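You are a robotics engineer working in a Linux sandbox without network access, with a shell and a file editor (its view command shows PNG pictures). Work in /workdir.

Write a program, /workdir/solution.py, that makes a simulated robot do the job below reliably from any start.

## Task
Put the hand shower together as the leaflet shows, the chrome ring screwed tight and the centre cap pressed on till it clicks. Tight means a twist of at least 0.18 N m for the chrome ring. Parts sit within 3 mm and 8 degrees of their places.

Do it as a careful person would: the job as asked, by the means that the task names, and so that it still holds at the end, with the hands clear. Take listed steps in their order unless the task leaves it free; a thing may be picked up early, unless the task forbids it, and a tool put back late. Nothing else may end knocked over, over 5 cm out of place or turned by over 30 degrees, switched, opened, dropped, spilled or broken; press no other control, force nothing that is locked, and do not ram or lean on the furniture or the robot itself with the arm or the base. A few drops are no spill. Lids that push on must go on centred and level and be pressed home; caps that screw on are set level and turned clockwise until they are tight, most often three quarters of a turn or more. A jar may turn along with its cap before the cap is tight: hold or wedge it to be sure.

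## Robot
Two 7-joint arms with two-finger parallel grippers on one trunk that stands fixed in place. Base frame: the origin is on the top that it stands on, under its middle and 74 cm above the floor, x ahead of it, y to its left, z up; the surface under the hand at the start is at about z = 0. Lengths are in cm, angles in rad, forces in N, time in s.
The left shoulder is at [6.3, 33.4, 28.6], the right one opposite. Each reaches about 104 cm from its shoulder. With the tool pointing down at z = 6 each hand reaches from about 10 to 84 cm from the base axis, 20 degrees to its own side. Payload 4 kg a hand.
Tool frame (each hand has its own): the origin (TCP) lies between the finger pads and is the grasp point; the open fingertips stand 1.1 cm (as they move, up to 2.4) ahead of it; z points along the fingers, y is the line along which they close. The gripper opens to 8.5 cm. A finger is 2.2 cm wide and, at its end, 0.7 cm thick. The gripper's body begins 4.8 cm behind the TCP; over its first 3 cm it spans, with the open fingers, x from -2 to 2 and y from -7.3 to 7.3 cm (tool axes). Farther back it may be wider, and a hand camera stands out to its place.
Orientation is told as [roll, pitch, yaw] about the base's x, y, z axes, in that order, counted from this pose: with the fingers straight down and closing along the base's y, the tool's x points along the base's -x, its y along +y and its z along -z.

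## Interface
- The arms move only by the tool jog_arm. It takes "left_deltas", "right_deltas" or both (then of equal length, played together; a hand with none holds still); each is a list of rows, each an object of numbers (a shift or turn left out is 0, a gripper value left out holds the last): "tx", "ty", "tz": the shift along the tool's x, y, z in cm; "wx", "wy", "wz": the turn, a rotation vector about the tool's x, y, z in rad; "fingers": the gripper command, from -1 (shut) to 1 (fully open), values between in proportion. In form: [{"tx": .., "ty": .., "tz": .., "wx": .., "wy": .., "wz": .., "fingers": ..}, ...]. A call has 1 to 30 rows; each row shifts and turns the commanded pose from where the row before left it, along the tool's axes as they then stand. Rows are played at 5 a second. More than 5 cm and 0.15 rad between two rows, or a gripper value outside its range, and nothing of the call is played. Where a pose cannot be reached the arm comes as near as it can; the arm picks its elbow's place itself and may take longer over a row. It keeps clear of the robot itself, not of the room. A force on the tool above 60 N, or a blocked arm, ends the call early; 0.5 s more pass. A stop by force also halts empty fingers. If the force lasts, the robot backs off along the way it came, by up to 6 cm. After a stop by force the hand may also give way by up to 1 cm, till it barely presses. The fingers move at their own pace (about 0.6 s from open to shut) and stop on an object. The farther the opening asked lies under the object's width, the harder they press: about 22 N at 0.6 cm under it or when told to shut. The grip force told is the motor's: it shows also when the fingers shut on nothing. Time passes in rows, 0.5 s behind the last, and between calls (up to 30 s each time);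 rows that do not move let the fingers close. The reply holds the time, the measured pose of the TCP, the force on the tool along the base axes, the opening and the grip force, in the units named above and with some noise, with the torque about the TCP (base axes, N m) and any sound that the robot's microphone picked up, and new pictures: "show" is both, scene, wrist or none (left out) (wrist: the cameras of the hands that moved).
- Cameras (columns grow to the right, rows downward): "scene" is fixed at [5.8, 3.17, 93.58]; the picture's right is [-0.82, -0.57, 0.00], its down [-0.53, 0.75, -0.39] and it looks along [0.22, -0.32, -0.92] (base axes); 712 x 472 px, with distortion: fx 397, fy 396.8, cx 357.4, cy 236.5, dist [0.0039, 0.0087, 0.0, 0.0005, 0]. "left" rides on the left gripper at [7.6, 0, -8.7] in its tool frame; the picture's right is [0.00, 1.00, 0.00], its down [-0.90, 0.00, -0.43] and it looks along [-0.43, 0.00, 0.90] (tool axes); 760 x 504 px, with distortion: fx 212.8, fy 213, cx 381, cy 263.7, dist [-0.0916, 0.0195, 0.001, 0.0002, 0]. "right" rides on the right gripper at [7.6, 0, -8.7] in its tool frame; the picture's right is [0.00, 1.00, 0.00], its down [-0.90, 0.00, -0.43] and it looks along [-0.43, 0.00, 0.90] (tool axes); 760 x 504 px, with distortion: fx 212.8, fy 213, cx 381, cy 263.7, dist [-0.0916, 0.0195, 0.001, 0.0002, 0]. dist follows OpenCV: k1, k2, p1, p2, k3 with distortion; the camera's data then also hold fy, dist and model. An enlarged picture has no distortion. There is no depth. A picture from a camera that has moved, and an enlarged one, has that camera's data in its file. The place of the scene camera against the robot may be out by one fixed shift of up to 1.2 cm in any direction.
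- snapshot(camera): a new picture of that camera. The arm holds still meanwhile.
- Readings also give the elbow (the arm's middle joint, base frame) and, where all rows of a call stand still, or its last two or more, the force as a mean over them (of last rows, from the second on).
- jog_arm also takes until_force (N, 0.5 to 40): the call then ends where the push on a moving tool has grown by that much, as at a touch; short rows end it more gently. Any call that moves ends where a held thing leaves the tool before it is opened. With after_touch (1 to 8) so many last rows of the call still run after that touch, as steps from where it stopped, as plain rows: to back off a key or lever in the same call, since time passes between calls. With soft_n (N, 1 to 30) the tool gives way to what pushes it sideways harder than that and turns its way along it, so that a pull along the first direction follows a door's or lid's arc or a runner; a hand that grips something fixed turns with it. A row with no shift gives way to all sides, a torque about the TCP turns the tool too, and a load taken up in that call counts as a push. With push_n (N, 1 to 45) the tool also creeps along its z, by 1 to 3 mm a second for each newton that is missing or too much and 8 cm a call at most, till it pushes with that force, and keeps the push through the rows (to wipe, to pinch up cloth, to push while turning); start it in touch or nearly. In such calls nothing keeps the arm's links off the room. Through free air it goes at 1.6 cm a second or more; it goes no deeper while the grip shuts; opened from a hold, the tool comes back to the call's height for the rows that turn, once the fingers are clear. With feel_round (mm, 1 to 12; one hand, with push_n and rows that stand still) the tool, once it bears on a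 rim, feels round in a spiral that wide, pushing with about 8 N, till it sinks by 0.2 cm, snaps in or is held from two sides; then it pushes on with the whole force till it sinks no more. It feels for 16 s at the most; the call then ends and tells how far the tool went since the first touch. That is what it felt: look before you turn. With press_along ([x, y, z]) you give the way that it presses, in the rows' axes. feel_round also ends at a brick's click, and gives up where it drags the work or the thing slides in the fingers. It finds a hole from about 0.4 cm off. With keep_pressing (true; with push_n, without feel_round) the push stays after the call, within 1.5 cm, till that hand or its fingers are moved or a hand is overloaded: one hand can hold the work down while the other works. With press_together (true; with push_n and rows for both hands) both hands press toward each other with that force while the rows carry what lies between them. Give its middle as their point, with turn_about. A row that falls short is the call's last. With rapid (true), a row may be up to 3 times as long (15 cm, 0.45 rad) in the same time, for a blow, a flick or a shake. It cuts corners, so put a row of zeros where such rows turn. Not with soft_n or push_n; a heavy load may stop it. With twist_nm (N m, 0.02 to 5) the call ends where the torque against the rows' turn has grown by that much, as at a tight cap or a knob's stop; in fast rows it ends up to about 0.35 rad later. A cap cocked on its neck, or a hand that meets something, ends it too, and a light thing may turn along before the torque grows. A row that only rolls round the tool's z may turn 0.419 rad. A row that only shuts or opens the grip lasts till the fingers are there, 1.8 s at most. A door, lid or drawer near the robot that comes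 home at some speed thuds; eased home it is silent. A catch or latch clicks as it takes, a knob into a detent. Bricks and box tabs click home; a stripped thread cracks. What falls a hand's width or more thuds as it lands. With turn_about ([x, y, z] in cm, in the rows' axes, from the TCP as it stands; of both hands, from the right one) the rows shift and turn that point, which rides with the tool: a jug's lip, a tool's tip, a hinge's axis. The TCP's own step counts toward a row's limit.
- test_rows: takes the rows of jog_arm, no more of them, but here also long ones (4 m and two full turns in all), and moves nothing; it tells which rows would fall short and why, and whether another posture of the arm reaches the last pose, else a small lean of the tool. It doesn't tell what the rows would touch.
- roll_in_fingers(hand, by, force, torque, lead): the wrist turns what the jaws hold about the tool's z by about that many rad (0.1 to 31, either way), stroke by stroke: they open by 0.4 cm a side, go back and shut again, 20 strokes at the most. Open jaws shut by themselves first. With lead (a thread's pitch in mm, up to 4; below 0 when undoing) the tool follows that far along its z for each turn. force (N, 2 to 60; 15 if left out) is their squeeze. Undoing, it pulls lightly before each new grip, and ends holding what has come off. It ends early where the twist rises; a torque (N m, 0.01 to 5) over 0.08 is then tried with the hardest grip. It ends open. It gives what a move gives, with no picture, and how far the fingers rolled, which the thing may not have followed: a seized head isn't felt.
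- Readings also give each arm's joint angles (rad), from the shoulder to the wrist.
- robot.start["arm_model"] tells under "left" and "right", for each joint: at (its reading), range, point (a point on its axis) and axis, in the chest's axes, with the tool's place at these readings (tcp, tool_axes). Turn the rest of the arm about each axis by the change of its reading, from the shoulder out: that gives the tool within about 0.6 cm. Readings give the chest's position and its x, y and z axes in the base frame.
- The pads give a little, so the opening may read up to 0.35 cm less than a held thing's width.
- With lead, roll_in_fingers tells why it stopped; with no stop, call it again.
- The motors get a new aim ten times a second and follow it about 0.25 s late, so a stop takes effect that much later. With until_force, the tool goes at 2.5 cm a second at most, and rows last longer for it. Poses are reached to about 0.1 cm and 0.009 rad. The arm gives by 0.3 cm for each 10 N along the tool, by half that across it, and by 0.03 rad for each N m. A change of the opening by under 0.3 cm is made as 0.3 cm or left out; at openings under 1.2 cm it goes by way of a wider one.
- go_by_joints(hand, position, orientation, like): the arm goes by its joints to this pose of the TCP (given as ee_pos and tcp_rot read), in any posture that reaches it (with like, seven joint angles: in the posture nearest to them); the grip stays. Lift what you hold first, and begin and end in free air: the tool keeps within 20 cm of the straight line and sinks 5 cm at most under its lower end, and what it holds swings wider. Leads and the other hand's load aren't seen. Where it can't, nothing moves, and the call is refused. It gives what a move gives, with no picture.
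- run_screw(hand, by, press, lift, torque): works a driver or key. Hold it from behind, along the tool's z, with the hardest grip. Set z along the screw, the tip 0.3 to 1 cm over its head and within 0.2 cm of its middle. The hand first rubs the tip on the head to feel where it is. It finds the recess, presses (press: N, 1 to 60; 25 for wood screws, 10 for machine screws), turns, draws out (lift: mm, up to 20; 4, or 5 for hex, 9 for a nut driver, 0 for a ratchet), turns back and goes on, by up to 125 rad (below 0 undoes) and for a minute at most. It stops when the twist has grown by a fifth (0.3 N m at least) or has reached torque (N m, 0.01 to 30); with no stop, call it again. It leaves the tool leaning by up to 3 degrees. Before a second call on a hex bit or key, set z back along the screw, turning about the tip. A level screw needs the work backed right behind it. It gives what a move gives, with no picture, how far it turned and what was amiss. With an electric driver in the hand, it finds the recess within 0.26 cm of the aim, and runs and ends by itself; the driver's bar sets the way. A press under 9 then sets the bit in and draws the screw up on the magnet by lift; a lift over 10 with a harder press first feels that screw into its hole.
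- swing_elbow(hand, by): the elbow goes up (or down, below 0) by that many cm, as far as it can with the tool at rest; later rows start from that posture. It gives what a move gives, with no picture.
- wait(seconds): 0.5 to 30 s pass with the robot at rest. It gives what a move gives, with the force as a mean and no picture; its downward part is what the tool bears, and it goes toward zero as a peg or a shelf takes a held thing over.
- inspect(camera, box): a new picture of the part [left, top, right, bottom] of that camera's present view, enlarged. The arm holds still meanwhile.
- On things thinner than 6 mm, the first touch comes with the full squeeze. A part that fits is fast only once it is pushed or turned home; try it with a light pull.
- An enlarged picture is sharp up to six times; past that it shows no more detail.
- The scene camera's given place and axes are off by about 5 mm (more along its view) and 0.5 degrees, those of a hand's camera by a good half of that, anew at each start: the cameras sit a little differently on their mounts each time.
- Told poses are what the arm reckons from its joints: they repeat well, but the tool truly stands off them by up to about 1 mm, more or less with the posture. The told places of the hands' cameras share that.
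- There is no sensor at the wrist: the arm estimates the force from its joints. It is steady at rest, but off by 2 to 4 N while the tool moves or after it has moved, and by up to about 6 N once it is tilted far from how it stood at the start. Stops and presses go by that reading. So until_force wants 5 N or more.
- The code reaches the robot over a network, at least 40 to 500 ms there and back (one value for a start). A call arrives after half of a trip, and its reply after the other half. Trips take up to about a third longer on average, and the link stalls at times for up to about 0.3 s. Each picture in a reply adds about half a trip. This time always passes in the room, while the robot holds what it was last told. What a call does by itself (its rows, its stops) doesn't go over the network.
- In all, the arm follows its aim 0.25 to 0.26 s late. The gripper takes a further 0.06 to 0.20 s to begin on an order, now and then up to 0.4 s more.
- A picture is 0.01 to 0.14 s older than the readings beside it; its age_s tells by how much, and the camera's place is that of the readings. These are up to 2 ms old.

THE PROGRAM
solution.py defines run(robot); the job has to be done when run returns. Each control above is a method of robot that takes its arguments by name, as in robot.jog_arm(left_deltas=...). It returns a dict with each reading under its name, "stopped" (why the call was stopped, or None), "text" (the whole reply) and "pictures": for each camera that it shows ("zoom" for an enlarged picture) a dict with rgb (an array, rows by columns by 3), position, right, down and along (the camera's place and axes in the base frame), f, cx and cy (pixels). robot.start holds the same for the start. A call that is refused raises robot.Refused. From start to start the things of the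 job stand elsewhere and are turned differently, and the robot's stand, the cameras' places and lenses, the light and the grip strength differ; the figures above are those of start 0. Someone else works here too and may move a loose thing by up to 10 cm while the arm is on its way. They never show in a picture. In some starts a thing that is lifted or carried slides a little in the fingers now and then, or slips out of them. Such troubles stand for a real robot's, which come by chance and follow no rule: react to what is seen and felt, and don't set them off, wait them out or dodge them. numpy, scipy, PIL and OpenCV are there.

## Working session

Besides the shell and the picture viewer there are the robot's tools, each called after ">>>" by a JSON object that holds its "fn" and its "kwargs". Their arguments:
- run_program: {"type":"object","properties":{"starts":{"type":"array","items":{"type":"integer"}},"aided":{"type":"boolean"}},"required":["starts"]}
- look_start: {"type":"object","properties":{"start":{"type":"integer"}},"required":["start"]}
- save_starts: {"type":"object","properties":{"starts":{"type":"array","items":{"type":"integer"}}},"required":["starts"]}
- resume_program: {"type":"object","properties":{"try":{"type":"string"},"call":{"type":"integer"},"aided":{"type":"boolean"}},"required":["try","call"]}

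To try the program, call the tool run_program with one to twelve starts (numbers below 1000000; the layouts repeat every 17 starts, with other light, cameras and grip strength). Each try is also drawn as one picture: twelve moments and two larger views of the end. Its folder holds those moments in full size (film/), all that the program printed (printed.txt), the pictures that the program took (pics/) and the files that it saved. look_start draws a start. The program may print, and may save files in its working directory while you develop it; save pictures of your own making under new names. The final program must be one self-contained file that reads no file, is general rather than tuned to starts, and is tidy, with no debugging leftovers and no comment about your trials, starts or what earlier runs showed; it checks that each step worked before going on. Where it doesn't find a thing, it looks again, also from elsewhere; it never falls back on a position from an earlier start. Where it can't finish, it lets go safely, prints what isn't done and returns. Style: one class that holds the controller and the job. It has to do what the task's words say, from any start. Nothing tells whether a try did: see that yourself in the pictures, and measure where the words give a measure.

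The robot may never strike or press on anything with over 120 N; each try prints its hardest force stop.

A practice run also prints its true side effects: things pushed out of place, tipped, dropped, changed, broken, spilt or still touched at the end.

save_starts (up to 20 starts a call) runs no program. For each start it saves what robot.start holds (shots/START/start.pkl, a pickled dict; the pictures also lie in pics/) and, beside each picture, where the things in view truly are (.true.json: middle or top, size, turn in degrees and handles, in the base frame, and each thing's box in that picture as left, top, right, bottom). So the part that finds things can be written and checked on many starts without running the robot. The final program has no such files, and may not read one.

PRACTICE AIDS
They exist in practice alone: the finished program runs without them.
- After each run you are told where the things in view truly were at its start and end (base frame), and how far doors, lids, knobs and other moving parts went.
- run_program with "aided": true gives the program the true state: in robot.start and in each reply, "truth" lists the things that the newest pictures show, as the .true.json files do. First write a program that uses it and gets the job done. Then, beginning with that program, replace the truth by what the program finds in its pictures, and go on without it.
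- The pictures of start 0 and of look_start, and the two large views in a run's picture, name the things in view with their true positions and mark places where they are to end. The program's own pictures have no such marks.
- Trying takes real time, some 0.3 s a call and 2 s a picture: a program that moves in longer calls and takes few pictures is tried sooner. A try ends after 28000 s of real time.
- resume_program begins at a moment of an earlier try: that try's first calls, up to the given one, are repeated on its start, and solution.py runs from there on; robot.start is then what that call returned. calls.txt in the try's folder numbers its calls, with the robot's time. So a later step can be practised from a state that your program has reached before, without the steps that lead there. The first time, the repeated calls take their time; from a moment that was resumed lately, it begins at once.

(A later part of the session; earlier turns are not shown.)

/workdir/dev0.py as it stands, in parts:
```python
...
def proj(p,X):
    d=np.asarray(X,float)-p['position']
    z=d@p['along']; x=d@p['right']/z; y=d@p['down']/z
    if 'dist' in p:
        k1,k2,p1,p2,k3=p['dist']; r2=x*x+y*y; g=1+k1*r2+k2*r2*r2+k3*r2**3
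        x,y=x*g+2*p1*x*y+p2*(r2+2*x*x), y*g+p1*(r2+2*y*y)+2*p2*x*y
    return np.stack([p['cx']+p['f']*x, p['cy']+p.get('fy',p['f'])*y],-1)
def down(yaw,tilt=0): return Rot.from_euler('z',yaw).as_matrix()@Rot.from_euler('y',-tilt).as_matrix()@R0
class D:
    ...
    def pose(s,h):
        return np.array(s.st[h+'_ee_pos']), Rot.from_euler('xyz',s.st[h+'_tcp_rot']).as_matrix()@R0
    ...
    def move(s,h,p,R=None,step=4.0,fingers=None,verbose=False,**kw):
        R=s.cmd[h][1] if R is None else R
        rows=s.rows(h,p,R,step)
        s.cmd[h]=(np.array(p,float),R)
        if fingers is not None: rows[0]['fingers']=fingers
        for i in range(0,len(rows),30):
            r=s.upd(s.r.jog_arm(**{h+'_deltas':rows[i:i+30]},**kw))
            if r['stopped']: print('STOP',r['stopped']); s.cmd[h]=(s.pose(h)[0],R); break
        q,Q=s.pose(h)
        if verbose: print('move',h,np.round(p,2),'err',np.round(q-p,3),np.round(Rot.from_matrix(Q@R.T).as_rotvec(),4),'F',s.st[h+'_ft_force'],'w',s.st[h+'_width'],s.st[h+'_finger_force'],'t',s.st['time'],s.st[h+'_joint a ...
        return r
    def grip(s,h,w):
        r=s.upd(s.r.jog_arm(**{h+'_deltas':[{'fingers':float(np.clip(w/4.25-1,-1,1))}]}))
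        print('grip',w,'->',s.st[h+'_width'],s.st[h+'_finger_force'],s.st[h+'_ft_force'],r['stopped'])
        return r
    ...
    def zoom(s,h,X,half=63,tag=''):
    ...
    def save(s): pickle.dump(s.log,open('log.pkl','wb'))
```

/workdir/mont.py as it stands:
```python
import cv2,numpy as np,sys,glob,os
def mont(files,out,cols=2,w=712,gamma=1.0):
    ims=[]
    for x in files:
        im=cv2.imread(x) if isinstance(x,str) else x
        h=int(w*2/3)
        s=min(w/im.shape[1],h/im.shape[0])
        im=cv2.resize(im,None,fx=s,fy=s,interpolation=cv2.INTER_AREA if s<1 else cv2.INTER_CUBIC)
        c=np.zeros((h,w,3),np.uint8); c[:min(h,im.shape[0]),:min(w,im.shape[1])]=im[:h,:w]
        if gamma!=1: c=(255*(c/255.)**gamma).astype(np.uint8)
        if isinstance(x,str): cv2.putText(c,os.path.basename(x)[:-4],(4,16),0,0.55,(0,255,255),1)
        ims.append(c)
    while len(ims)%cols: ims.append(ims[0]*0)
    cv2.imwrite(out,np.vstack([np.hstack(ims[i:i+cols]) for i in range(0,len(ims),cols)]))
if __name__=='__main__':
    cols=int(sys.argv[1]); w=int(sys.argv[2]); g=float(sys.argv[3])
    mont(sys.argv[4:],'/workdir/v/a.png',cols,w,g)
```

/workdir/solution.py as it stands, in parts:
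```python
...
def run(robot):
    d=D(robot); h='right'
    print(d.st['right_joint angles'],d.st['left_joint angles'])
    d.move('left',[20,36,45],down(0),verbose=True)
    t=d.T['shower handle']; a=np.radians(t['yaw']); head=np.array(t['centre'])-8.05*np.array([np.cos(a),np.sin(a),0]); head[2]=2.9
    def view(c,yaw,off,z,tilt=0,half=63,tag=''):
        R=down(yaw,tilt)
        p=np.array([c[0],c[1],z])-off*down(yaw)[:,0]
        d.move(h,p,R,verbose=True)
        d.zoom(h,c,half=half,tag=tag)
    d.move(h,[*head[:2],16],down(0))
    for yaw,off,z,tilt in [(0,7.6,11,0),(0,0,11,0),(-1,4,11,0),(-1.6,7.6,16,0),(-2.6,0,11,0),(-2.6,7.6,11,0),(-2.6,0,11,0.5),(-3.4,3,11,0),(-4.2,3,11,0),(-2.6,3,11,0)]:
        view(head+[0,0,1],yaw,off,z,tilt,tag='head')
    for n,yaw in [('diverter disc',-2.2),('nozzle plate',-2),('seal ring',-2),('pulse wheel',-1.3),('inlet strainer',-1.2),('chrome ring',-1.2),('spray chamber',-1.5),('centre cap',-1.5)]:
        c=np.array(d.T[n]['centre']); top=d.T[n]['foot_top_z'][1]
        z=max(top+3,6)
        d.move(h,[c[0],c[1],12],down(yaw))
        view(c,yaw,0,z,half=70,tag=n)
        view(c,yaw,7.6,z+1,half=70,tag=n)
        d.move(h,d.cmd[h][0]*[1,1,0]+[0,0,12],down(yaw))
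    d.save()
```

View /workdir/v/a.png

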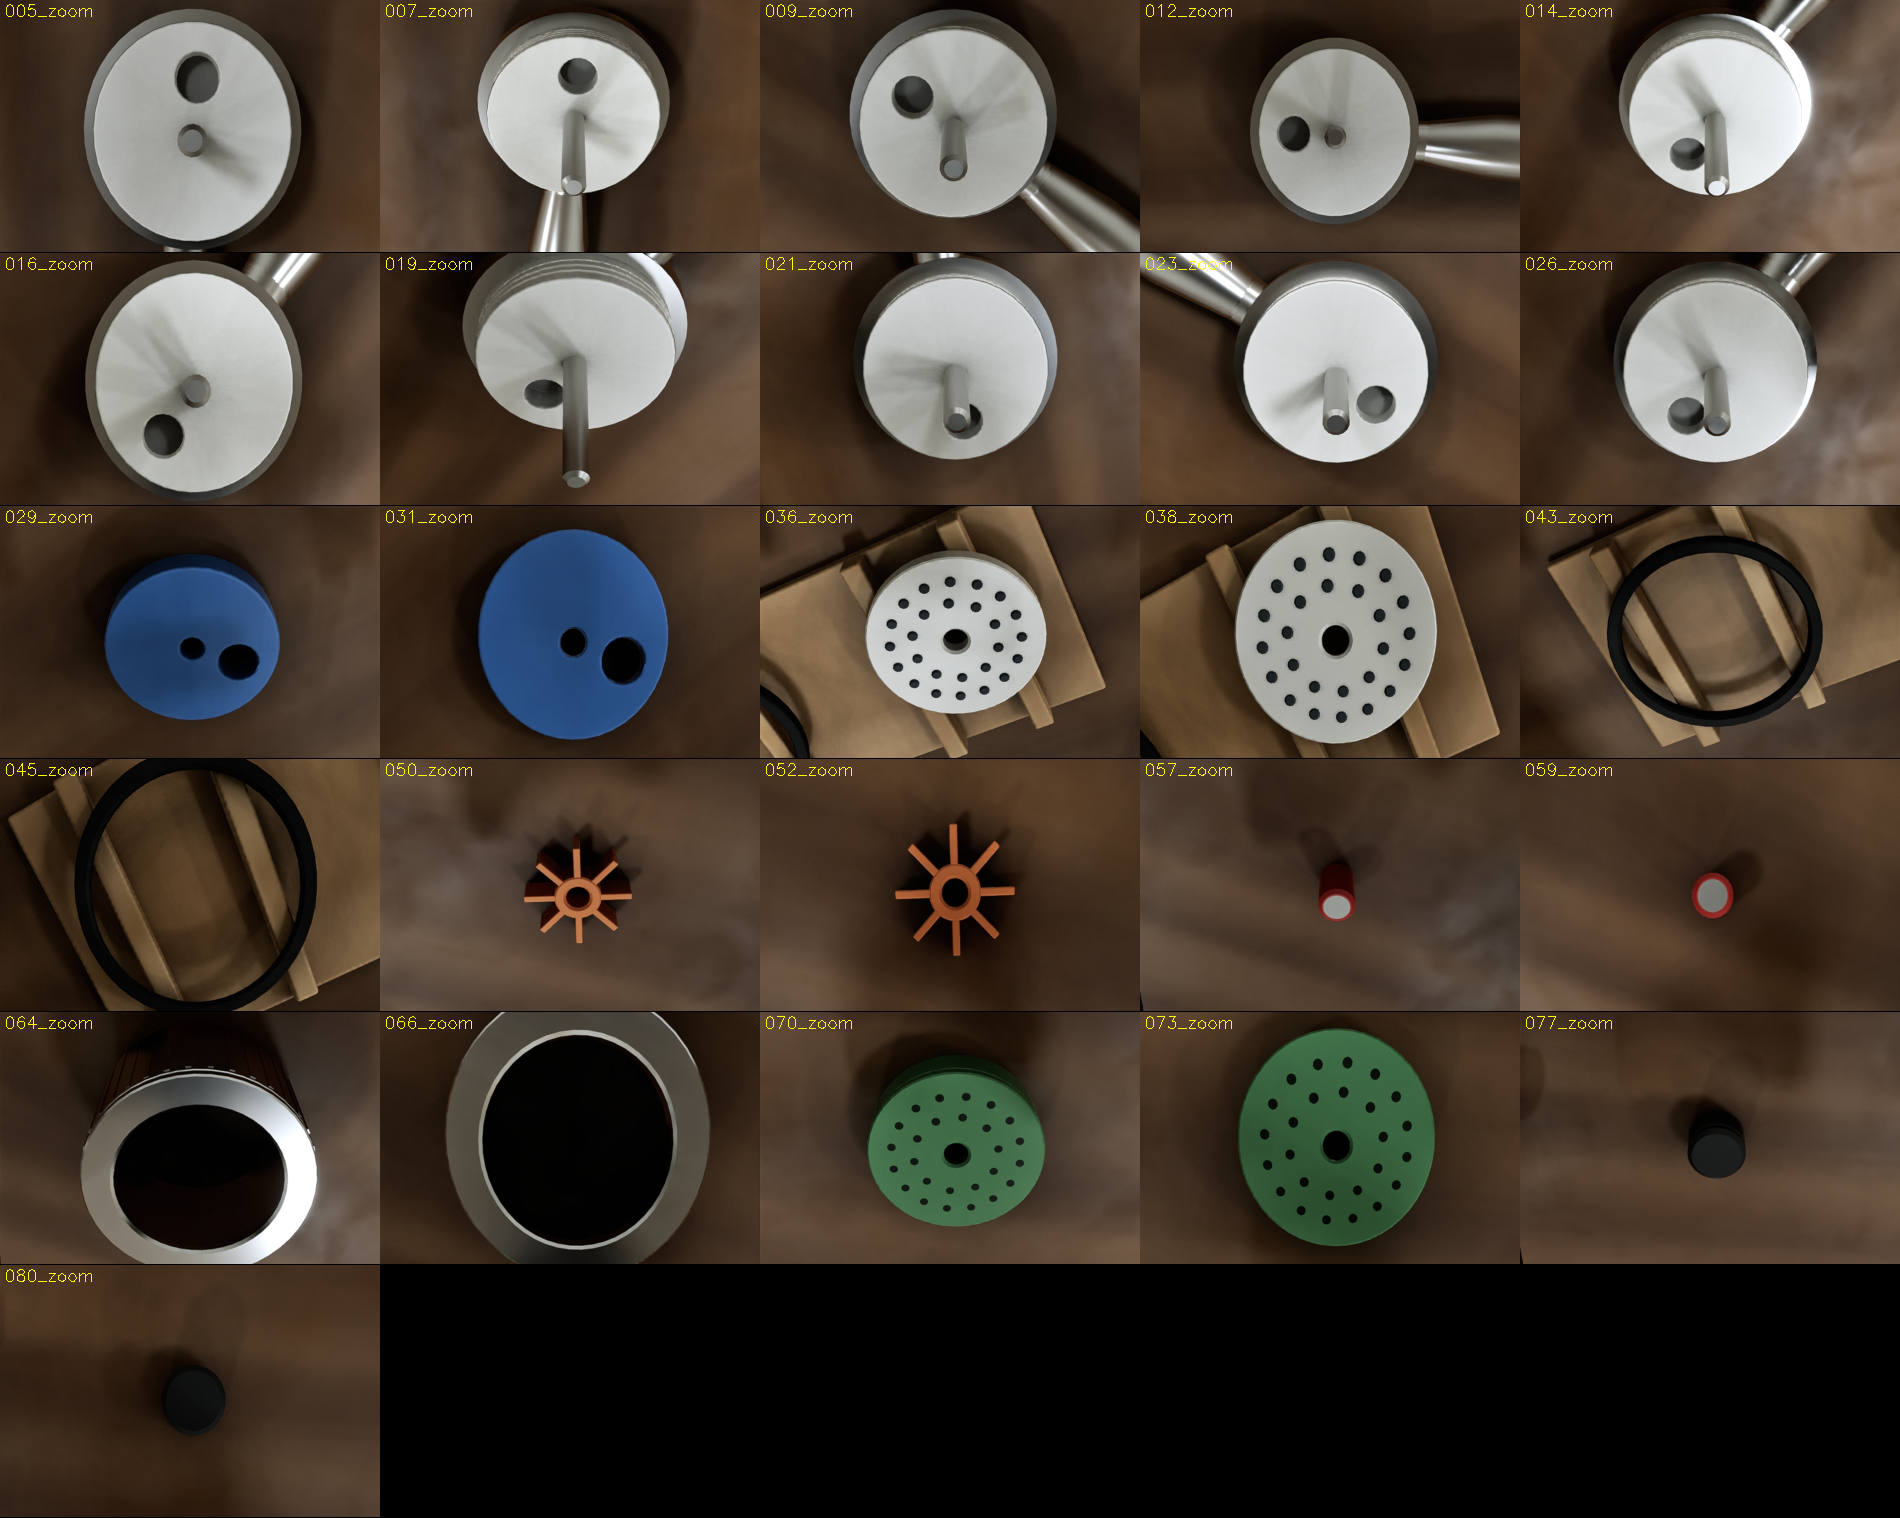

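```bash
cd /workdir; cat > an1.py <<'EOF'
import pickle,numpy as np,cv2
from dev0 import *
from scipy.optimize import least_squares
from scipy.ndimage import map_coordinates,gaussian_filter
L=pickle.load(open('runs/006_start5/log.pkl','rb'))
def corr(p,x):
    A=np.stack([p['right'],p['down'],p['along']],1); q=dict(p)
    q['position']=p['position']+A@x[:3]
    B=A@Rot.from_rotvec(x[3:6]).as_matrix()
    q['right'],q['down'],q['along']=B.T
    return q
def back(p,uv,z):
    d=p['along']+(uv[...,:1]-p['cx'])/p['f']*p['right']+(uv[...,1:]-p['cy'])/p['f']*p['down']
    return p['position']+d*((z-p['position'][2])/d[...,2:])
def edges(p,c,r,w,pol=-1,n=120):
    g=gaussian_filter(p['rgb'].astype(float).mean(2),1)
    a=np.arange(n)*2*np.pi/n; s=np.arange(-w,w,0.004)
    e=np.stack([np.cos(a),np.sin(a),0*a],1)
    uv=proj(p,c+e[:,None]*(r+s)[None,:,None])
    v=map_coordinates(g,[uv[...,1],uv[...,0]],order=1,mode='nearest')
    d=np.gradient(gaussian_filter(v,(0,2)),axis=1); d=d*pol if pol else abs(d)
    k=d.argmax(1); return uv[np.arange(n),k],d.max(1)
if __name__=='__main__':
    H=[l for l in L if l['tag']=='head']
    print(H[0]['pic']['f'],H[0]['pic']['rgb'].shape)
    x=np.zeros(6); c=np.array([37.09,-10.76,2.9]); r=2.47
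    for w in (0.6,0.3,0.1,0.06):
        E=[edges(corr(l['pic'],x),c,r,w) for l in H]
        def f(y): return np.concatenate([np.linalg.norm((back(corr(l['pic'],y[:6]),e[0],y[8])-y[6:9])[:,:2],axis=1)-y[9] for l,e in zip(H,E)])
        s=least_squares(f,np.r_[x,c,r],loss='cauchy',f_scale=w/6)
        x,c,r=s.x[:6],s.x[6:9],s.x[9]
        print(np.round(s.x,4),np.median(abs(s.fun)))
    for l,e in zip(H,E):
        P=back(corr(l['pic'],x),e[0],c[2])[:,:2]
        s=least_squares(lambda y:np.linalg.norm(P-y[:2],axis=1)-y[2],[*c[:2],r],loss='cauchy',f_scale=.01)
        print(np.round(s.x-[*c[:2],0],3),np.median(abs(s.fun)).round(4))
    np.save('cal5.npy',np.r_[x,c,r])
EOF
python3 an1.py
```

```text
1180.6 (505, 760, 3)
[-7.18000e-02 -1.31400e-01  1.10600e-01 -2.70000e-03 -2.00000e-04
  3.60000e-03  3.71159e+01 -1.07571e+01  2.87370e+00  2.49900e+00] 0.012465306572717605
[-8.42000e-02 -1.28700e-01  8.69000e-02 -2.60000e-03  6.00000e-04
  3.10000e-03  3.71161e+01 -1.07488e+01  2.88050e+00  2.49620e+00] 0.007672932345347716
[-8.38000e-02 -1.31700e-01  6.73000e-02 -2.80000e-03  6.00000e-04
  3.00000e-03  3.71149e+01 -1.07460e+01  2.87590e+00  2.49760e+00] 0.00618200812095826
[-7.76000e-02 -1.37400e-01  6.14000e-02 -3.10000e-03  2.00000e-04
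  3.10000e-03  3.71139e+01 -1.07461e+01  2.87190e+00  2.49860e+00] 0.0054276425266663875
[-2.000e-03 -0.000e+00  2.499e+00] 0.0037
[-0.016  0.004  2.496] 0.0049
[ 0.005 -0.004  2.496] 0.0024
[ 1.000e-03 -1.000e-03  2.499e+00] 0.0025
[ 0.004 -0.004  2.495] 0.0034
[0.037 0.012 2.499] 0.0024
[ 2.000e-03 -3.000e-03  2.497e+00] 0.0053
[-0.019  0.008  2.5  ] 0.003
[8.000e-03 2.000e-03 2.505e+00] 0.0029
[-0.004  0.003  2.5  ] 0.0049
```

```bash
cd /workdir; cat > an2.py <<'EOF'
from an1 import *
y=np.load('cal5.npy'); x=y[:6]
def rect(p,c,half,n=640):
    s=np.linspace(-half,half,n); X,Y=np.meshgrid(s,-s)
    uv=proj(p,np.stack([X+c[0],Y+c[1],X*0+c[2]],-1)).astype(np.float32)
    im=cv2.remap(p['rgb'][:,:,::-1],uv[...,0],uv[...,1],cv2.INTER_CUBIC)
    im=(255*(im/255.)**.55).astype(np.uint8)
    for t in np.arange(-3,3.01,.1):
        u=int(round((t+half)/2/half*(n-1))); big=abs(t*2-round(t*2))<.01
        cv2.line(im,(u,n//2-(9 if big else 3)),(u,n//2+(9 if big else 3)),(0,255,255),1)
    return im
out=[]
H=[l for l in L if l['tag']=='head']
out.append(rect(corr(H[0]['pic'],x),y[6:9],3.1))
for n,z,r,half in [('diverter disc',1.0,2.4,2.6),('nozzle plate',1.5,2.3,2.6),('seal ring',1.5,2.85,3.1),('pulse wheel',.9,.33,1.7),('inlet strainer',1.6,.35,.8),('chrome ring',3.7,2.0,3.1),('spray chamber',1.3,2.3,2.6),('centre cap',1.2,.8,1)]:
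    V=[l for l in L if l['tag']==n]; c=np.array(V[0]['X']); c[2]=z
    p=corr(V[1]['pic'],x)
    for w in (.15,.08,.05):
        e=edges(p,c,r,w,0); P=back(p,e[0],z)[:,:2]
        s=least_squares(lambda y:np.linalg.norm(P-y[:2],axis=1)-y[2],[*c[:2],r],loss='cauchy',f_scale=.01)
        c[:2]=s.x[:2]; r=s.x[2]
    print(n,c.round(3),r.round(3),V[0]['T'][n]['yaw'])
    out.append(rect(p,c,half))
cv2.imwrite('v/a.png',np.vstack([np.hstack(out[i:i+3]) for i in (0,3,6)]))
EOF
python3 an2.py
```

```text
diverter disc [28.345 -2.627  1.   ] 2.382 125.0
nozzle plate [22.328  6.618  1.5  ] 2.397 2.0
seal ring [14.006  6.078  1.5  ] 2.88 0.0
pulse wheel [40.552 12.212  0.9  ] 0.329 152.0
inlet strainer [49.458 10.141  1.6  ] 0.363 117.0
chrome ring [60.835 12.505  3.7  ] 2.069 -104.0
spray chamber [58.643 -1.635  1.3  ] 2.371 -94.0
centre cap [ 61.843 -13.423   1.2  ] 0.792 56.0
```

View /workdir/v/a.png

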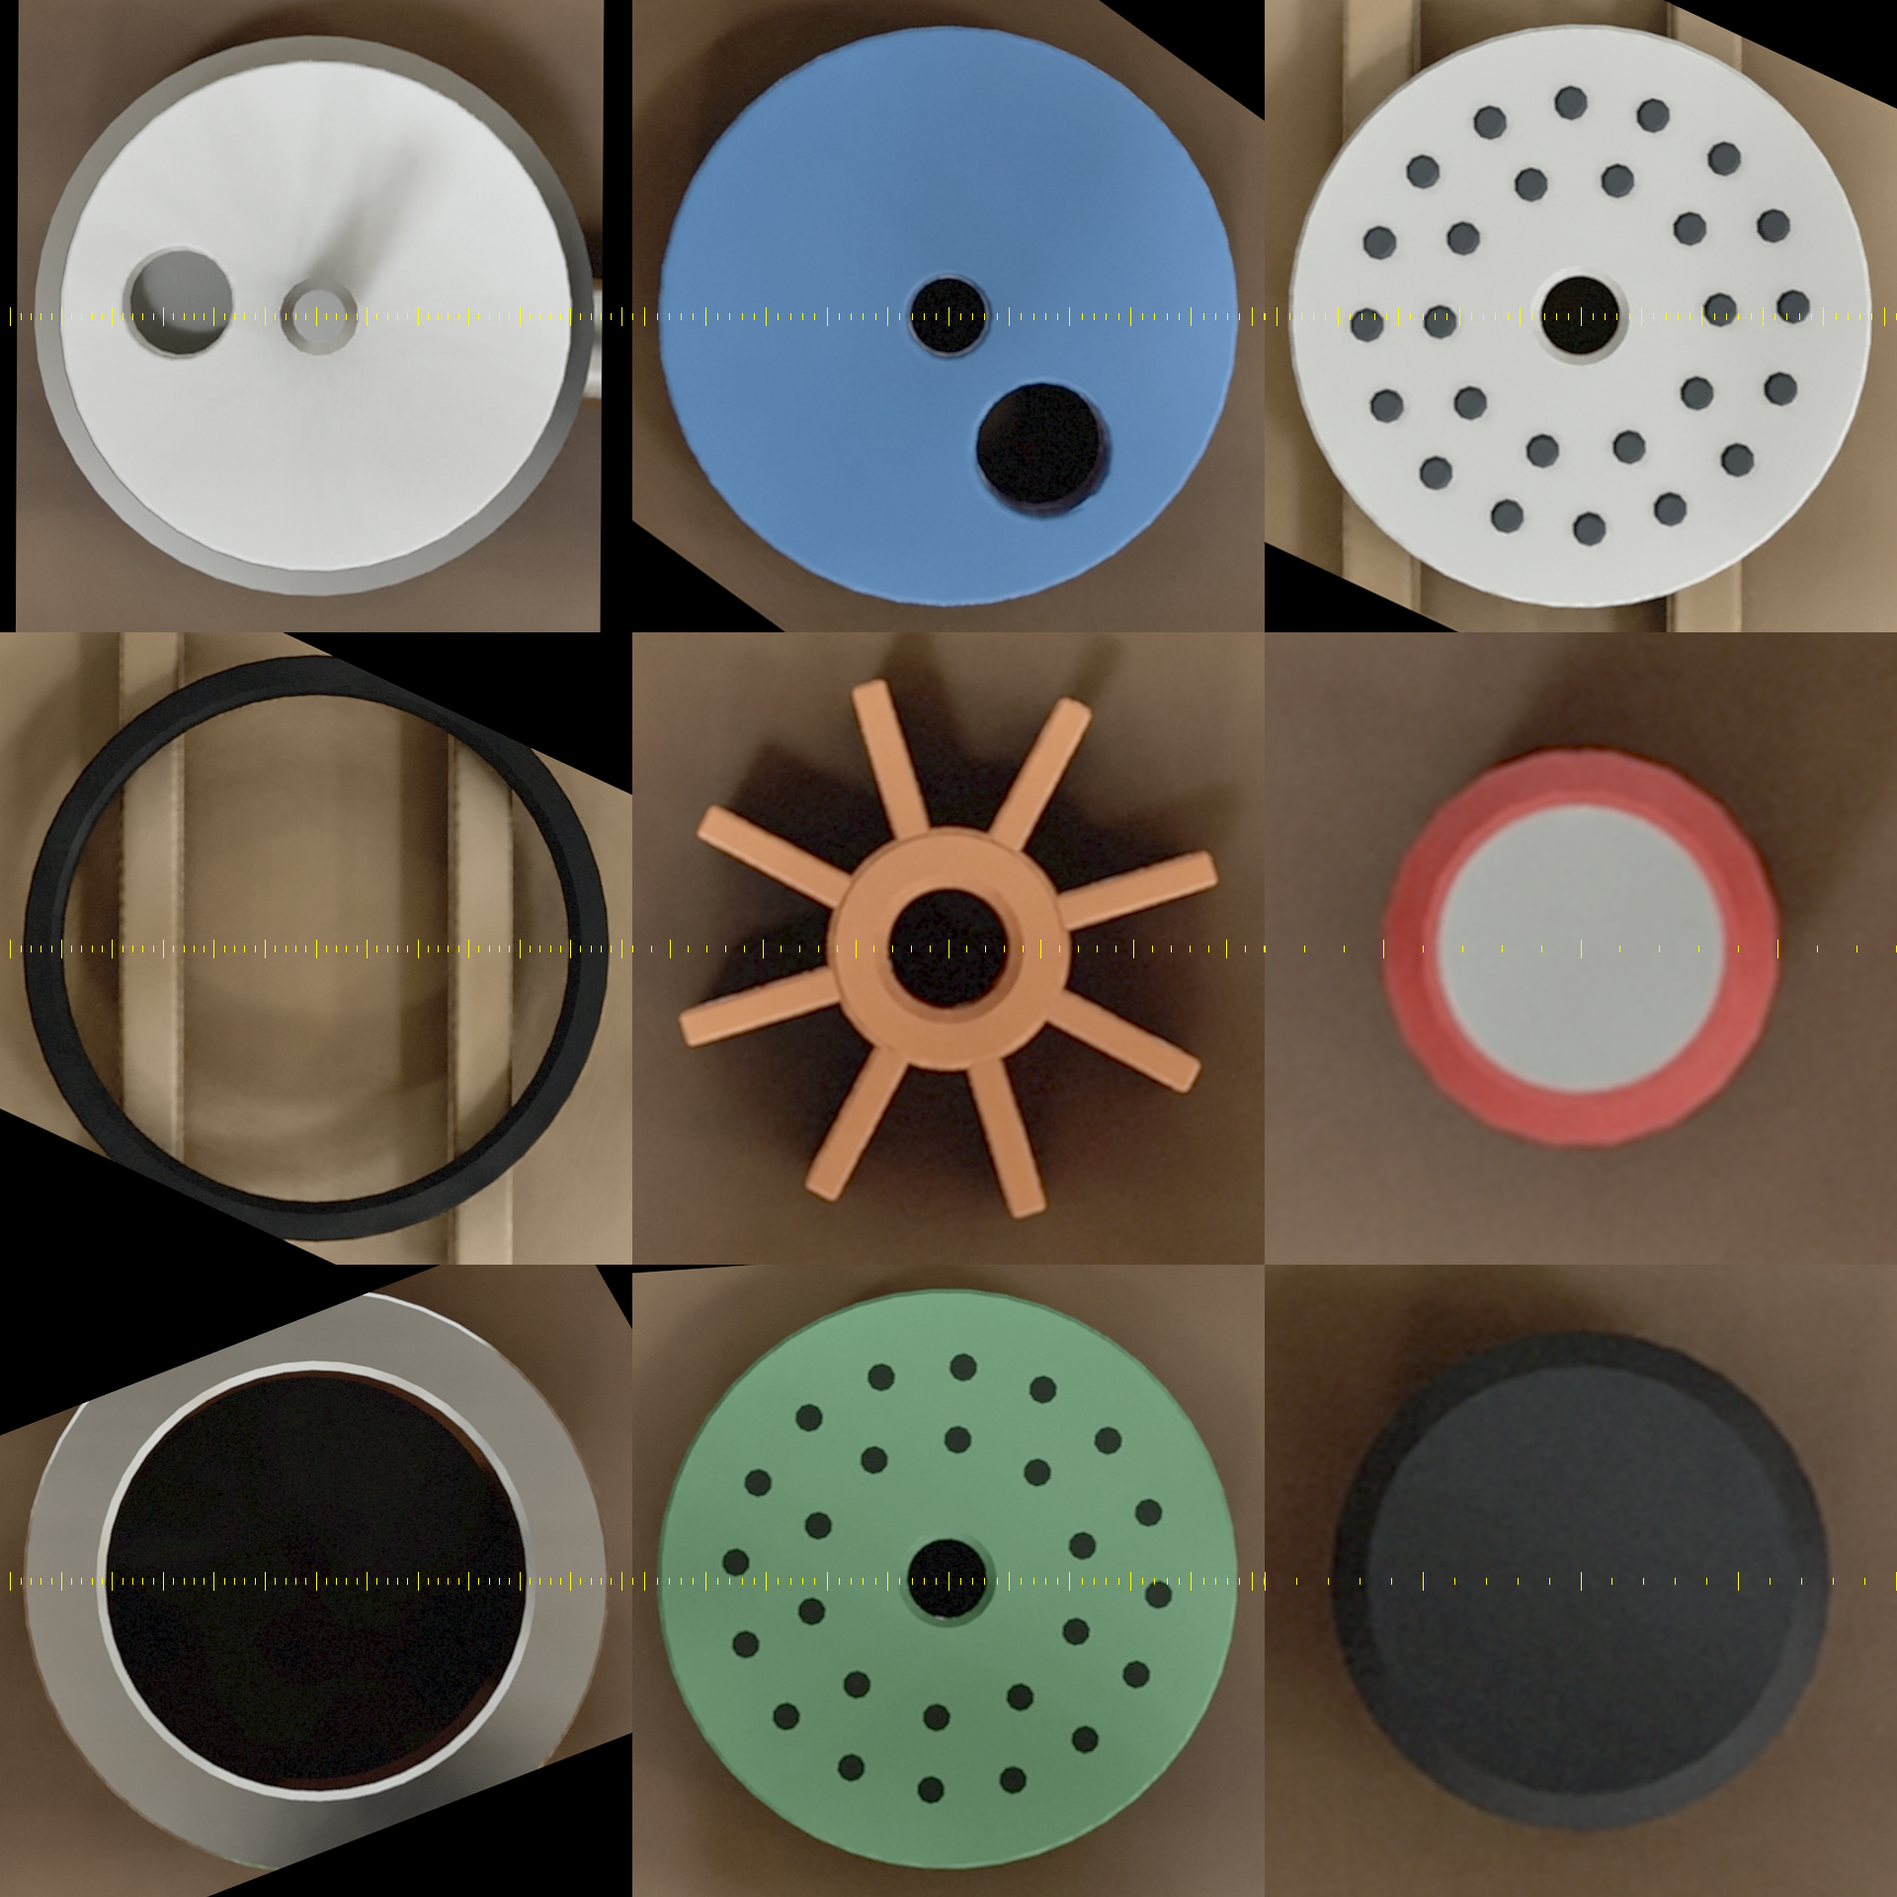

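```bash
cd /workdir; cat > dev1.py <<'EOF'
from dev0 import *
from scipy.optimize import least_squares
from scipy.ndimage import map_coordinates,gaussian_filter
def corr(p,x):
    A=np.stack([p['right'],p['down'],p['along']],1); q=dict(p)
    q['position']=p['position']+A@x[:3]
    B=A@Rot.from_rotvec(x[3:6]).as_matrix()
    q['right'],q['down'],q['along']=B.T
    return q
def back(p,uv,z):
    d=p['along']+(uv[...,:1]-p['cx'])/p['f']*p['right']+(uv[...,1:]-p['cy'])/p['f']*p['down']
    return p['position']+d*((z-p['position'][2])/d[...,2:])
def edges(p,c,r,w,pol=0,n=120):
    g=gaussian_filter(np.sqrt(p['rgb'].astype(float)),(1,1,0))
    a=np.arange(n)*2*np.pi/n; s=np.arange(-w,w,0.004)
    e=np.stack([np.cos(a),np.sin(a),0*a],1)
    uv=proj(p,c+e[:,None]*(r+s)[None,:,None])
    v=np.stack([map_coordinates(g[...,k],[uv[...,1],uv[...,0]],order=1,mode='nearest') for k in range(3)],-1)
    d=np.gradient(gaussian_filter(v,(0,2,0)),axis=1); d=d.sum(2)*pol if pol else np.linalg.norm(d,axis=2)
    k=d.argmax(1); return uv[np.arange(n),k],d.max(1)
def circ(p,c,r,pol=0,ws=(.25,.12,.06)):
    c=np.array(c,float)
    for w in ws:
        e=edges(p,c,r,w,pol); P=back(p,e[0],c[2])[:,:2]
        s=least_squares(lambda y:np.linalg.norm(P-y[:2],axis=1)-y[2],[*c[:2],r],loss='cauchy',f_scale=w/6)
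        c[:2]=s.x[:2]
    print('  circ',c.round(3),s.x[2].round(3),np.median(abs(s.fun)).round(4))
    return c
def tip(w): return -3.23+np.sqrt(5.715**2-(w/2-.49)**2)
# top, rim radius, width, bottom
PART={'seal ring':(1.5,2.88,5.7,1.1),'inlet strainer':(1.6,.363,1.0,0),'diverter disc':(1.0,2.385,4.8,0),'pulse wheel':(.9,.33,2.85,0),
 'spray chamber':(1.3,2.375,4.75,0),'nozzle plate':(1.5,2.39,4.8,1.1),'chrome ring':(3.7,2.07,5.7,0),'centre cap':(1.2,.79,1.6,0)}
class E(D):
    cal=np.load('/workdir/cal5.npy')[:6]
    def fine(s,h,p,R,tol=.045):
        p=np.array(p,float)
        s.move(h,p,R)
        for k in range(5):
            e=p-s.pose(h)[0]
            if np.linalg.norm(e[:2])<tol and abs(e[2])<.08: break
            s.move(h,s.cmd[h][0]+e*.8,R)
        s.cmd[h]=(s.cmd[h][0],R)
        print('  fine',k,e.round(2))
    def rel(s,h,v,**kw): return s.move(h,s.cmd[h][0]+v,**kw)
    def top(s,h,c,r,yaw,z,pol=0,half=75,tag=''):
        R=down(yaw); s.move(h,np.array([c[0],c[1],z])-7.6*R[:,0],R)
        return circ(corr(s.zoom(h,c,half,tag),s.cal),c,r,pol)
    def tr(s,n):
        t=s.T[n]; print('  T',n,t['centre'],t['size'],t['yaw'],t['tilt'],t['foot_top_z'],{k:v for k,v in t.items() if k not in('name','centre','size','yaw','tilt','foot_top_z')})
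    def pick(s,h,n,yaw,squeeze,dz=0.1):
        top,r,w,bot=PART[n]; c=np.array(s.T[n]['centre']); c[2]=top; R=down(yaw)
        s.move(h,[c[0],c[1],13],R,fingers=min(1,(w+1.6)/4.25-1))
        c=s.top(h,c,r,yaw,top+7,tag=n)
        z=bot+dz+tip(w)
        s.move(h,[c[0],c[1],z+3],R)
        s.fine(h,[c[0],c[1],z],R,tol=.08)
        s.grip(h,w-squeeze)
        c=circ(corr(s.zoom(h,c,85,n+' gripped'),s.cal),c,r,ws=(.15,.06))
        p,Q=s.pose(h); off=Q.T@(c-p); print('  off',off.round(3))
        s.move(h,[c[0],c[1],13],R)
        p,Q=s.pose(h); c2=circ(corr(s.zoom(h,p+Q@off,85,n+' lifted'),s.cal),p+Q@off,r,ws=(.15,.06)); print('  off',(Q.T@(c2-p)).round(3))
        s.tr(n)
        return off
    def lower(s,h,dz,f=6,step=.15):
        r=s.rel(h,[0,0,-dz],step=step,until_force=f)
        print('  lowered to',s.pose(h)[0],s.st[h+'_ft_force'],[l for l in r['text'].split('\n') if 'sound' in l or 'hear' in l])
        return r
EOF
cat > solution.py <<'EOF'
import sys; sys.path.insert(0,'/workdir')
from dev1 import *
def run(robot):
    d=E(robot); h='right'
    d.move('left',[35,30,35],down(0),verbose=True)
    t=d.T['shower handle']; a=np.radians(t['yaw']); u=np.array([np.cos(a),np.sin(a),0]); head=np.array(t['centre'])-8.05*u; head[2]=2.88
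    def look():
        nonlocal head
        head=d.top(h,head,2.5,yaw,13,-1,half=55,tag='head')
    def put(n,off,target,seat,z0,yaw):
        top,r,w,bot=PART[n]; R=down(yaw)
        p=np.array([target[0],target[1],z0+top-bot])-R@off
        d.move(h,[p[0],p[1],13],R)
        d.fine(h,p,R)
        d.zoom(h,[*target[:2],z0],85,n+' above')
        d.lower(h,z0-seat+.2)
        print('  bottom at',(d.pose(h)[0]+R@off)[2]-top+bot)
        d.zoom(h,[*target[:2],seat],85,n+' down'); d.tr(n)
        d.grip(h,w+1)
        d.move(h,[p[0],p[1],13],R)
        d.zoom(h,[*target[:2],seat],55,n+' left'); d.tr(n); d.tr('shower handle')
    yaw=-1.57
    off=d.pick(h,'seal ring',yaw,.15)
    look()
    put('seal ring',off,head,1.9,3.2,yaw)
    yaw=-1.2
    off=d.pick(h,'inlet strainer',yaw,.5,dz=.9)
    yaw=a-3.14
    look()
    put('inlet strainer',off,head-1.35*u,2.0,3.2,yaw)
    d.save()
EOF
```

```text
(no output)
```

>>> {"fn": "run_program", "kwargs": {"starts": [5], "aided": true}}

```text
start 5: the program ran to its end; ended at 45 s after 44 calls; force stops 0; side effects: none; picture: runs/007_start5/film.png
truly, at the start (base frame, cm): shower handle middle [45.1, -11.6, 3.4], turned -6.0 degrees; seal ring middle [14.0, 6.0, 1.3], turned 0.0 degrees; inlet strainer middle [49.5, 10.1, 0.8], turned 117.0 degrees; diverter disc middle [28.4, -2.7, 0.5], turned 125.0 degrees; pulse wheel middle [40.5, 12.1, 0.5], turned 152.0 degrees; spray chamber middle [58.6, -1.7, 0.7], turned -94.0 degrees; nozzle plate middle [22.3, 6.6, 1.4], turned 2.0 degrees; chrome ring middle [60.8, 12.4, 1.8], turned -104.0 degrees; centre cap middle [61.8, -13.4, 0.6], turned 56.0 degrees; leaflet middle [45.9, 28.9, 13.3], turned 4.0 degrees
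truly, at the end (base frame, cm): shower handle middle [45.2, -11.6, 3.4], turned -6.0 degrees; seal ring middle [13.7, 6.1, 1.3], turned 2.0 degrees; inlet strainer middle [35.8, -10.6, 3.1], turned 1.0 degrees; diverter disc middle [28.4, -2.7, 0.5], turned 125.0 degrees; pulse wheel middle [40.5, 12.1, 0.5], turned 152.0 degrees; spray chamber middle [58.6, -1.7, 0.7], turned -94.0 degrees; nozzle plate middle [22.3, 6.6, 1.4], turned 2.0 degrees; chrome ring middle [60.8, 12.4, 1.8], turned -104.0 degrees; centre cap middle [61.8, -13.4, 0.6], turned 56.0 degrees; leaflet middle [45.9, 28.9, 13.3], turned 4.0 degrees
move left [35 30 35] err [-0.11  0.02 -0.02] [-0.002 -0.002 -0.   ] F [0.1, -0.1, 0.3] w 8.51 0.1 t 1.8 [-0.274, -0.042, -0.351, 1.759, -0.016, 1.421, 3.068]
  circ [14.004  6.089  1.5  ] 2.877 0.0024
  fine 1 [ 0.04 -0.04 -0.01]
grip 5.55 -> 5.7 1.2 [0.6, 0.3, 1.1] None
  circ [13.986  6.192  1.5  ] 2.914 0.0118
  off [0.055 0.003 1.68 ]
  circ [13.925  6.204 11.31 ] 2.872 0.0259
  off [ 0.009 -0.02   1.68 ]
  T seal ring [13.7, 6.1, 1.3] [5.7, 5.7, 0.4] 2.0 0 [1.1, 1.5] {}
  circ [ 37.123 -10.724   2.88 ] 2.502 0.0032
  fine 4 [-0.03 -0.02 -0.  ]
  lowered to [ 37.15 -10.72   3.91] [0.3, -0.5, 3.8] []
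  bottom at 1.8301034110644614
  T seal ring [13.7, 6.1, 1.3] [5.7, 5.7, 0.4] 2.0 0 [1.1, 1.5] {}
grip 6.7 -> 6.7 0.0 [1.0, 0.3, 2.0] None
  T seal ring [13.7, 6.1, 1.3] [5.7, 5.7, 0.4] 2.0 0 [1.1, 1.5] {}
  T shower handle [45.2, -11.6, 3.4] [21.9, 5.8, 6.7] -6.0 0 [0.0, 6.7] {}
  circ [49.489 10.128  1.6  ] 0.359 0.0064
  fine 0 [-0.03  0.03  0.07]
grip 0.5 -> 1.0 22.0 [1.0, -0.1, 0.2] None
  circ [49.426 10.226  1.6  ] 0.367 0.0032
  off [ 0.04  -0.028  1.69 ]
  circ [49.422 10.228 11.22 ] 0.368 0.0028
  off [0.016 0.012 1.69 ]
  T inlet strainer [49.4, 10.2, 10.5] [1.0, 1.0, 1.6] 118.0 0 [9.6, 11.3] {}
  circ [ 37.193 -10.74    2.88 ] 2.5 0.0035
  fine 0 [0.01 0.03 0.07]
STOP stopped in row 9 (right hand): the force on the tool changed by as much as was asked; the commanded pose now lies on the row's line, as far along as the tool got
  lowered to [ 35.78 -10.62   5.56] [0.2, -0.3, 0.9] []
  bottom at 2.2699405194388222
  T inlet strainer [35.8, -10.6, 3.1] [1.0, 1.0, 1.6] 1.0 0 [2.3, 4.0] {}
grip 2.0 -> 2.0 0.1 [0.3, -0.1, 0.4] None
  T inlet strainer [35.8, -10.6, 3.1] [1.0, 1.0, 1.6] 1.0 0 [2.3, 4.0] {}
  T shower handle [45.2, -11.6, 3.4] [21.9, 5.8, 6.7] -6.0 0 [0.0, 6.7] {}
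```

```bash
cd /workdir; R=$(ls -d runs/* | tail -1); head -c 1500 $R/printed.txt;  python3 mont.py 4 450 0.7 $R/pics/*zoom.png
```

```text
move left [35 30 35] err [-0.11  0.02 -0.02] [-0.002 -0.002 -0.   ] F [0.1, -0.1, 0.3] w 8.51 0.1 t 1.8 [-0.274, -0.042, -0.351, 1.759, -0.016, 1.421, 3.068]
  circ [14.004  6.089  1.5  ] 2.877 0.0024
  fine 1 [ 0.04 -0.04 -0.01]
grip 5.55 -> 5.7 1.2 [0.6, 0.3, 1.1] None
  circ [13.986  6.192  1.5  ] 2.914 0.0118
  off [0.055 0.003 1.68 ]
  circ [13.925  6.204 11.31 ] 2.872 0.0259
  off [ 0.009 -0.02   1.68 ]
  T seal ring [13.7, 6.1, 1.3] [5.7, 5.7, 0.4] 2.0 0 [1.1, 1.5] {}
  circ [ 37.123 -10.724   2.88 ] 2.502 0.0032
  fine 4 [-0.03 -0.02 -0.  ]
  lowered to [ 37.15 -10.72   3.91] [0.3, -0.5, 3.8] []
  bottom at 1.8301034110644614
  T seal ring [13.7, 6.1, 1.3] [5.7, 5.7, 0.4] 2.0 0 [1.1, 1.5] {}
grip 6.7 -> 6.7 0.0 [1.0, 0.3, 2.0] None
  T seal ring [13.7, 6.1, 1.3] [5.7, 5.7, 0.4] 2.0 0 [1.1, 1.5] {}
  T shower handle [45.2, -11.6, 3.4] [21.9, 5.8, 6.7] -6.0 0 [0.0, 6.7] {}
  circ [49.489 10.128  1.6  ] 0.359 0.0064
  fine 0 [-0.03  0.03  0.07]
grip 0.5 -> 1.0 22.0 [1.0, -0.1, 0.2] None
  circ [49.426 10.226  1.6  ] 0.367 0.0032
  off [ 0.04  -0.028  1.69 ]
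  circ [49.422 10.228 11.22 ] 0.368 0.0028
  off [0.016 0.012 1.69 ]
  T inlet strainer [49.4, 10.2, 10.5] [1.0, 1.0, 1.6] 118.0 0 [9.6, 11.3] {}
  circ [ 37.193 -10.74    2.88 ] 2.5 0.0035
  fine 0 [0.01 0.03 0.07]
STOP stopped in row 9 (right hand): the force on the tool changed by as much as was asked; the commanded pose now lies on the row's line, as far along as the tool got
  lowered to [ 35.78 -10.62   5.56] [0
```

View /workdir/v/a.png

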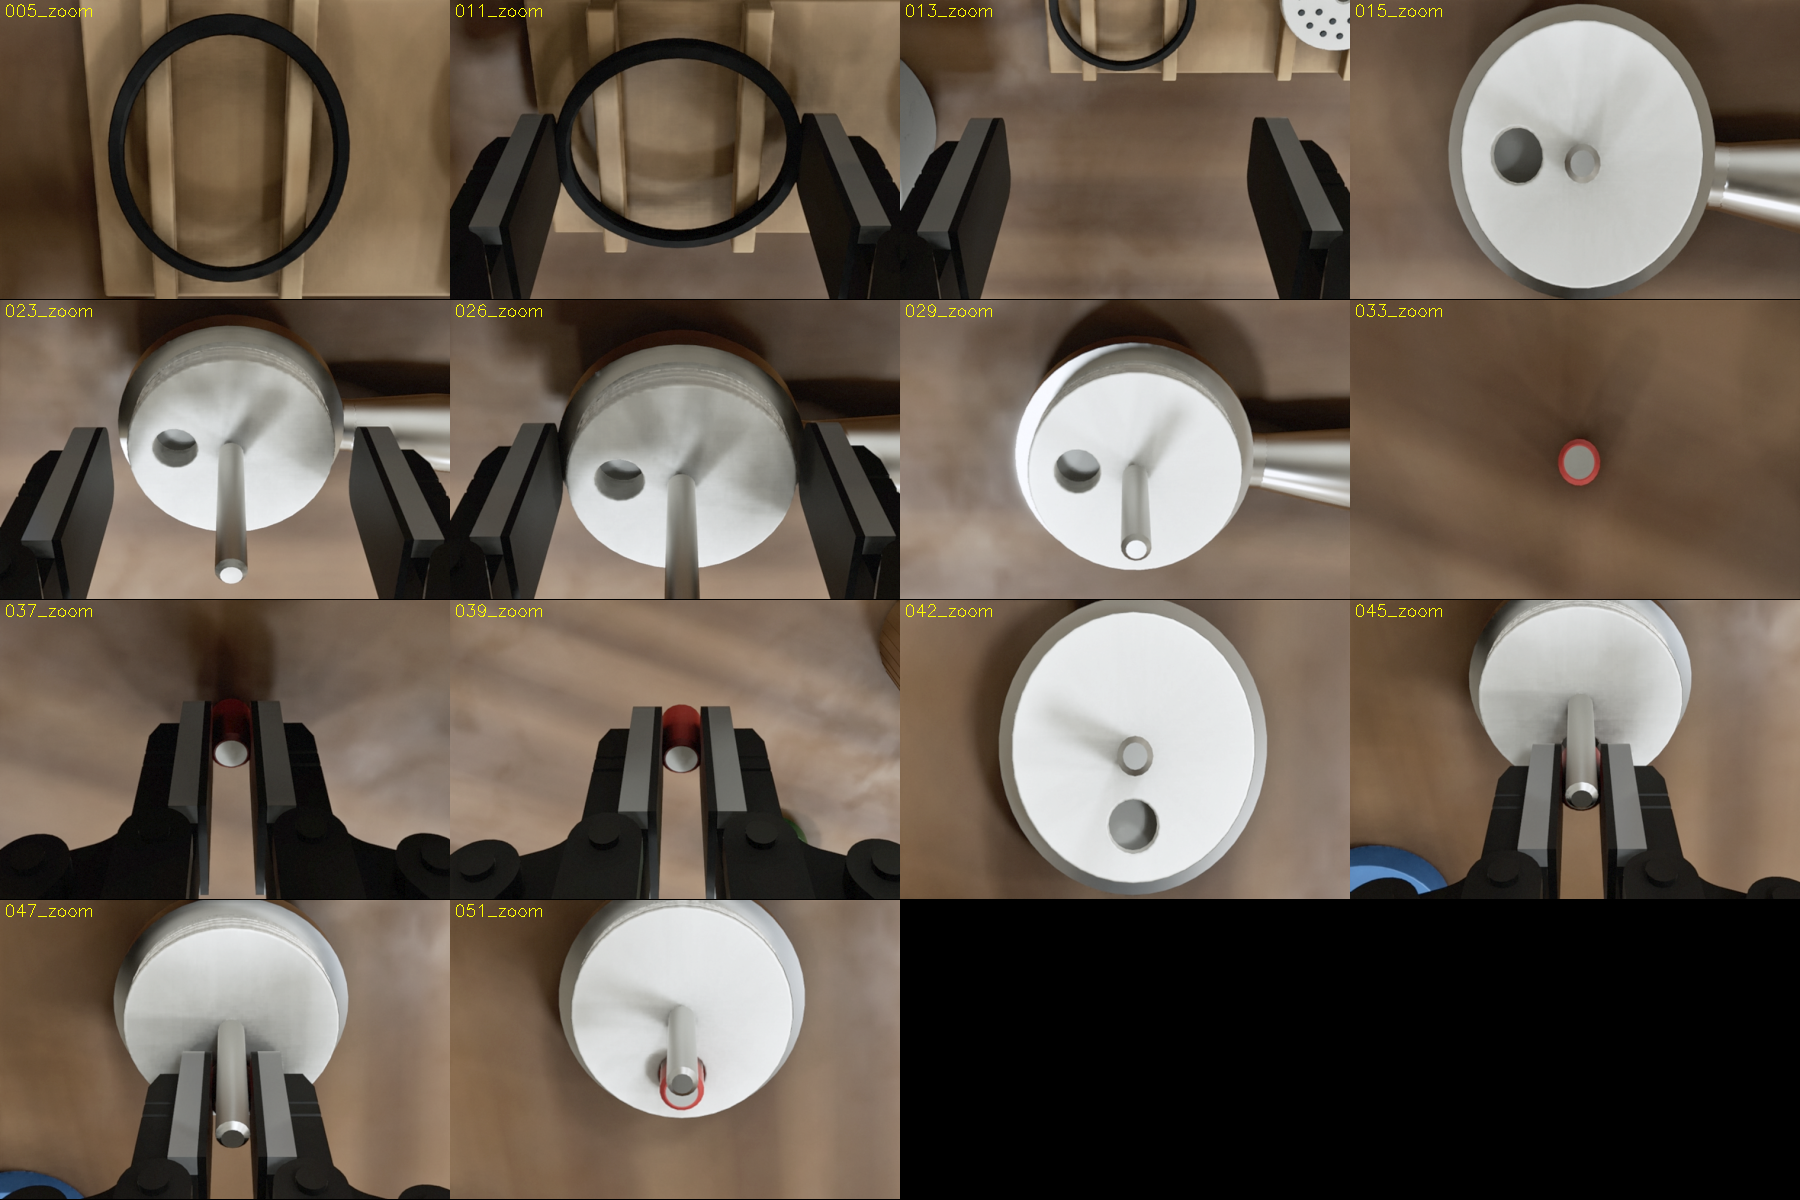

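```bash
cd /workdir; cat > solution.py <<'EOF'
import sys; sys.path.insert(0,'/workdir')
from dev1 import *
def run(robot):
    d=E(robot); h='right'
    d.move('left',[35,30,35],down(0),verbose=True)
    n='seal ring'; yaw=-1.57
    top,r,w,bot=PART[n]; c=np.array(d.T[n]['centre']); c[2]=top; R=down(yaw)
    d.move(h,[c[0],c[1],13],R,fingers=min(1,(w+1.6)/4.25-1))
    for ww in (5.45,5.3,5.1,4.6,0):
        c=np.array(d.T[n]['centre']); c[2]=top
        d.fine(h,[c[0],c[1],.8+tip(w)],R,tol=.08)
        d.grip(h,ww)
        d.rel(h,[0,0,.8],step=.4)
        d.zoom(h,c+[0,0,.8],85,n+' gripped'); d.tr(n); print(d.st['right_width'],d.st['right_finger_force'])
        d.rel(h,[0,0,-.75],step=.4)
        d.grip(h,7)
    d.save()
EOF
```

```text
(no output)
```

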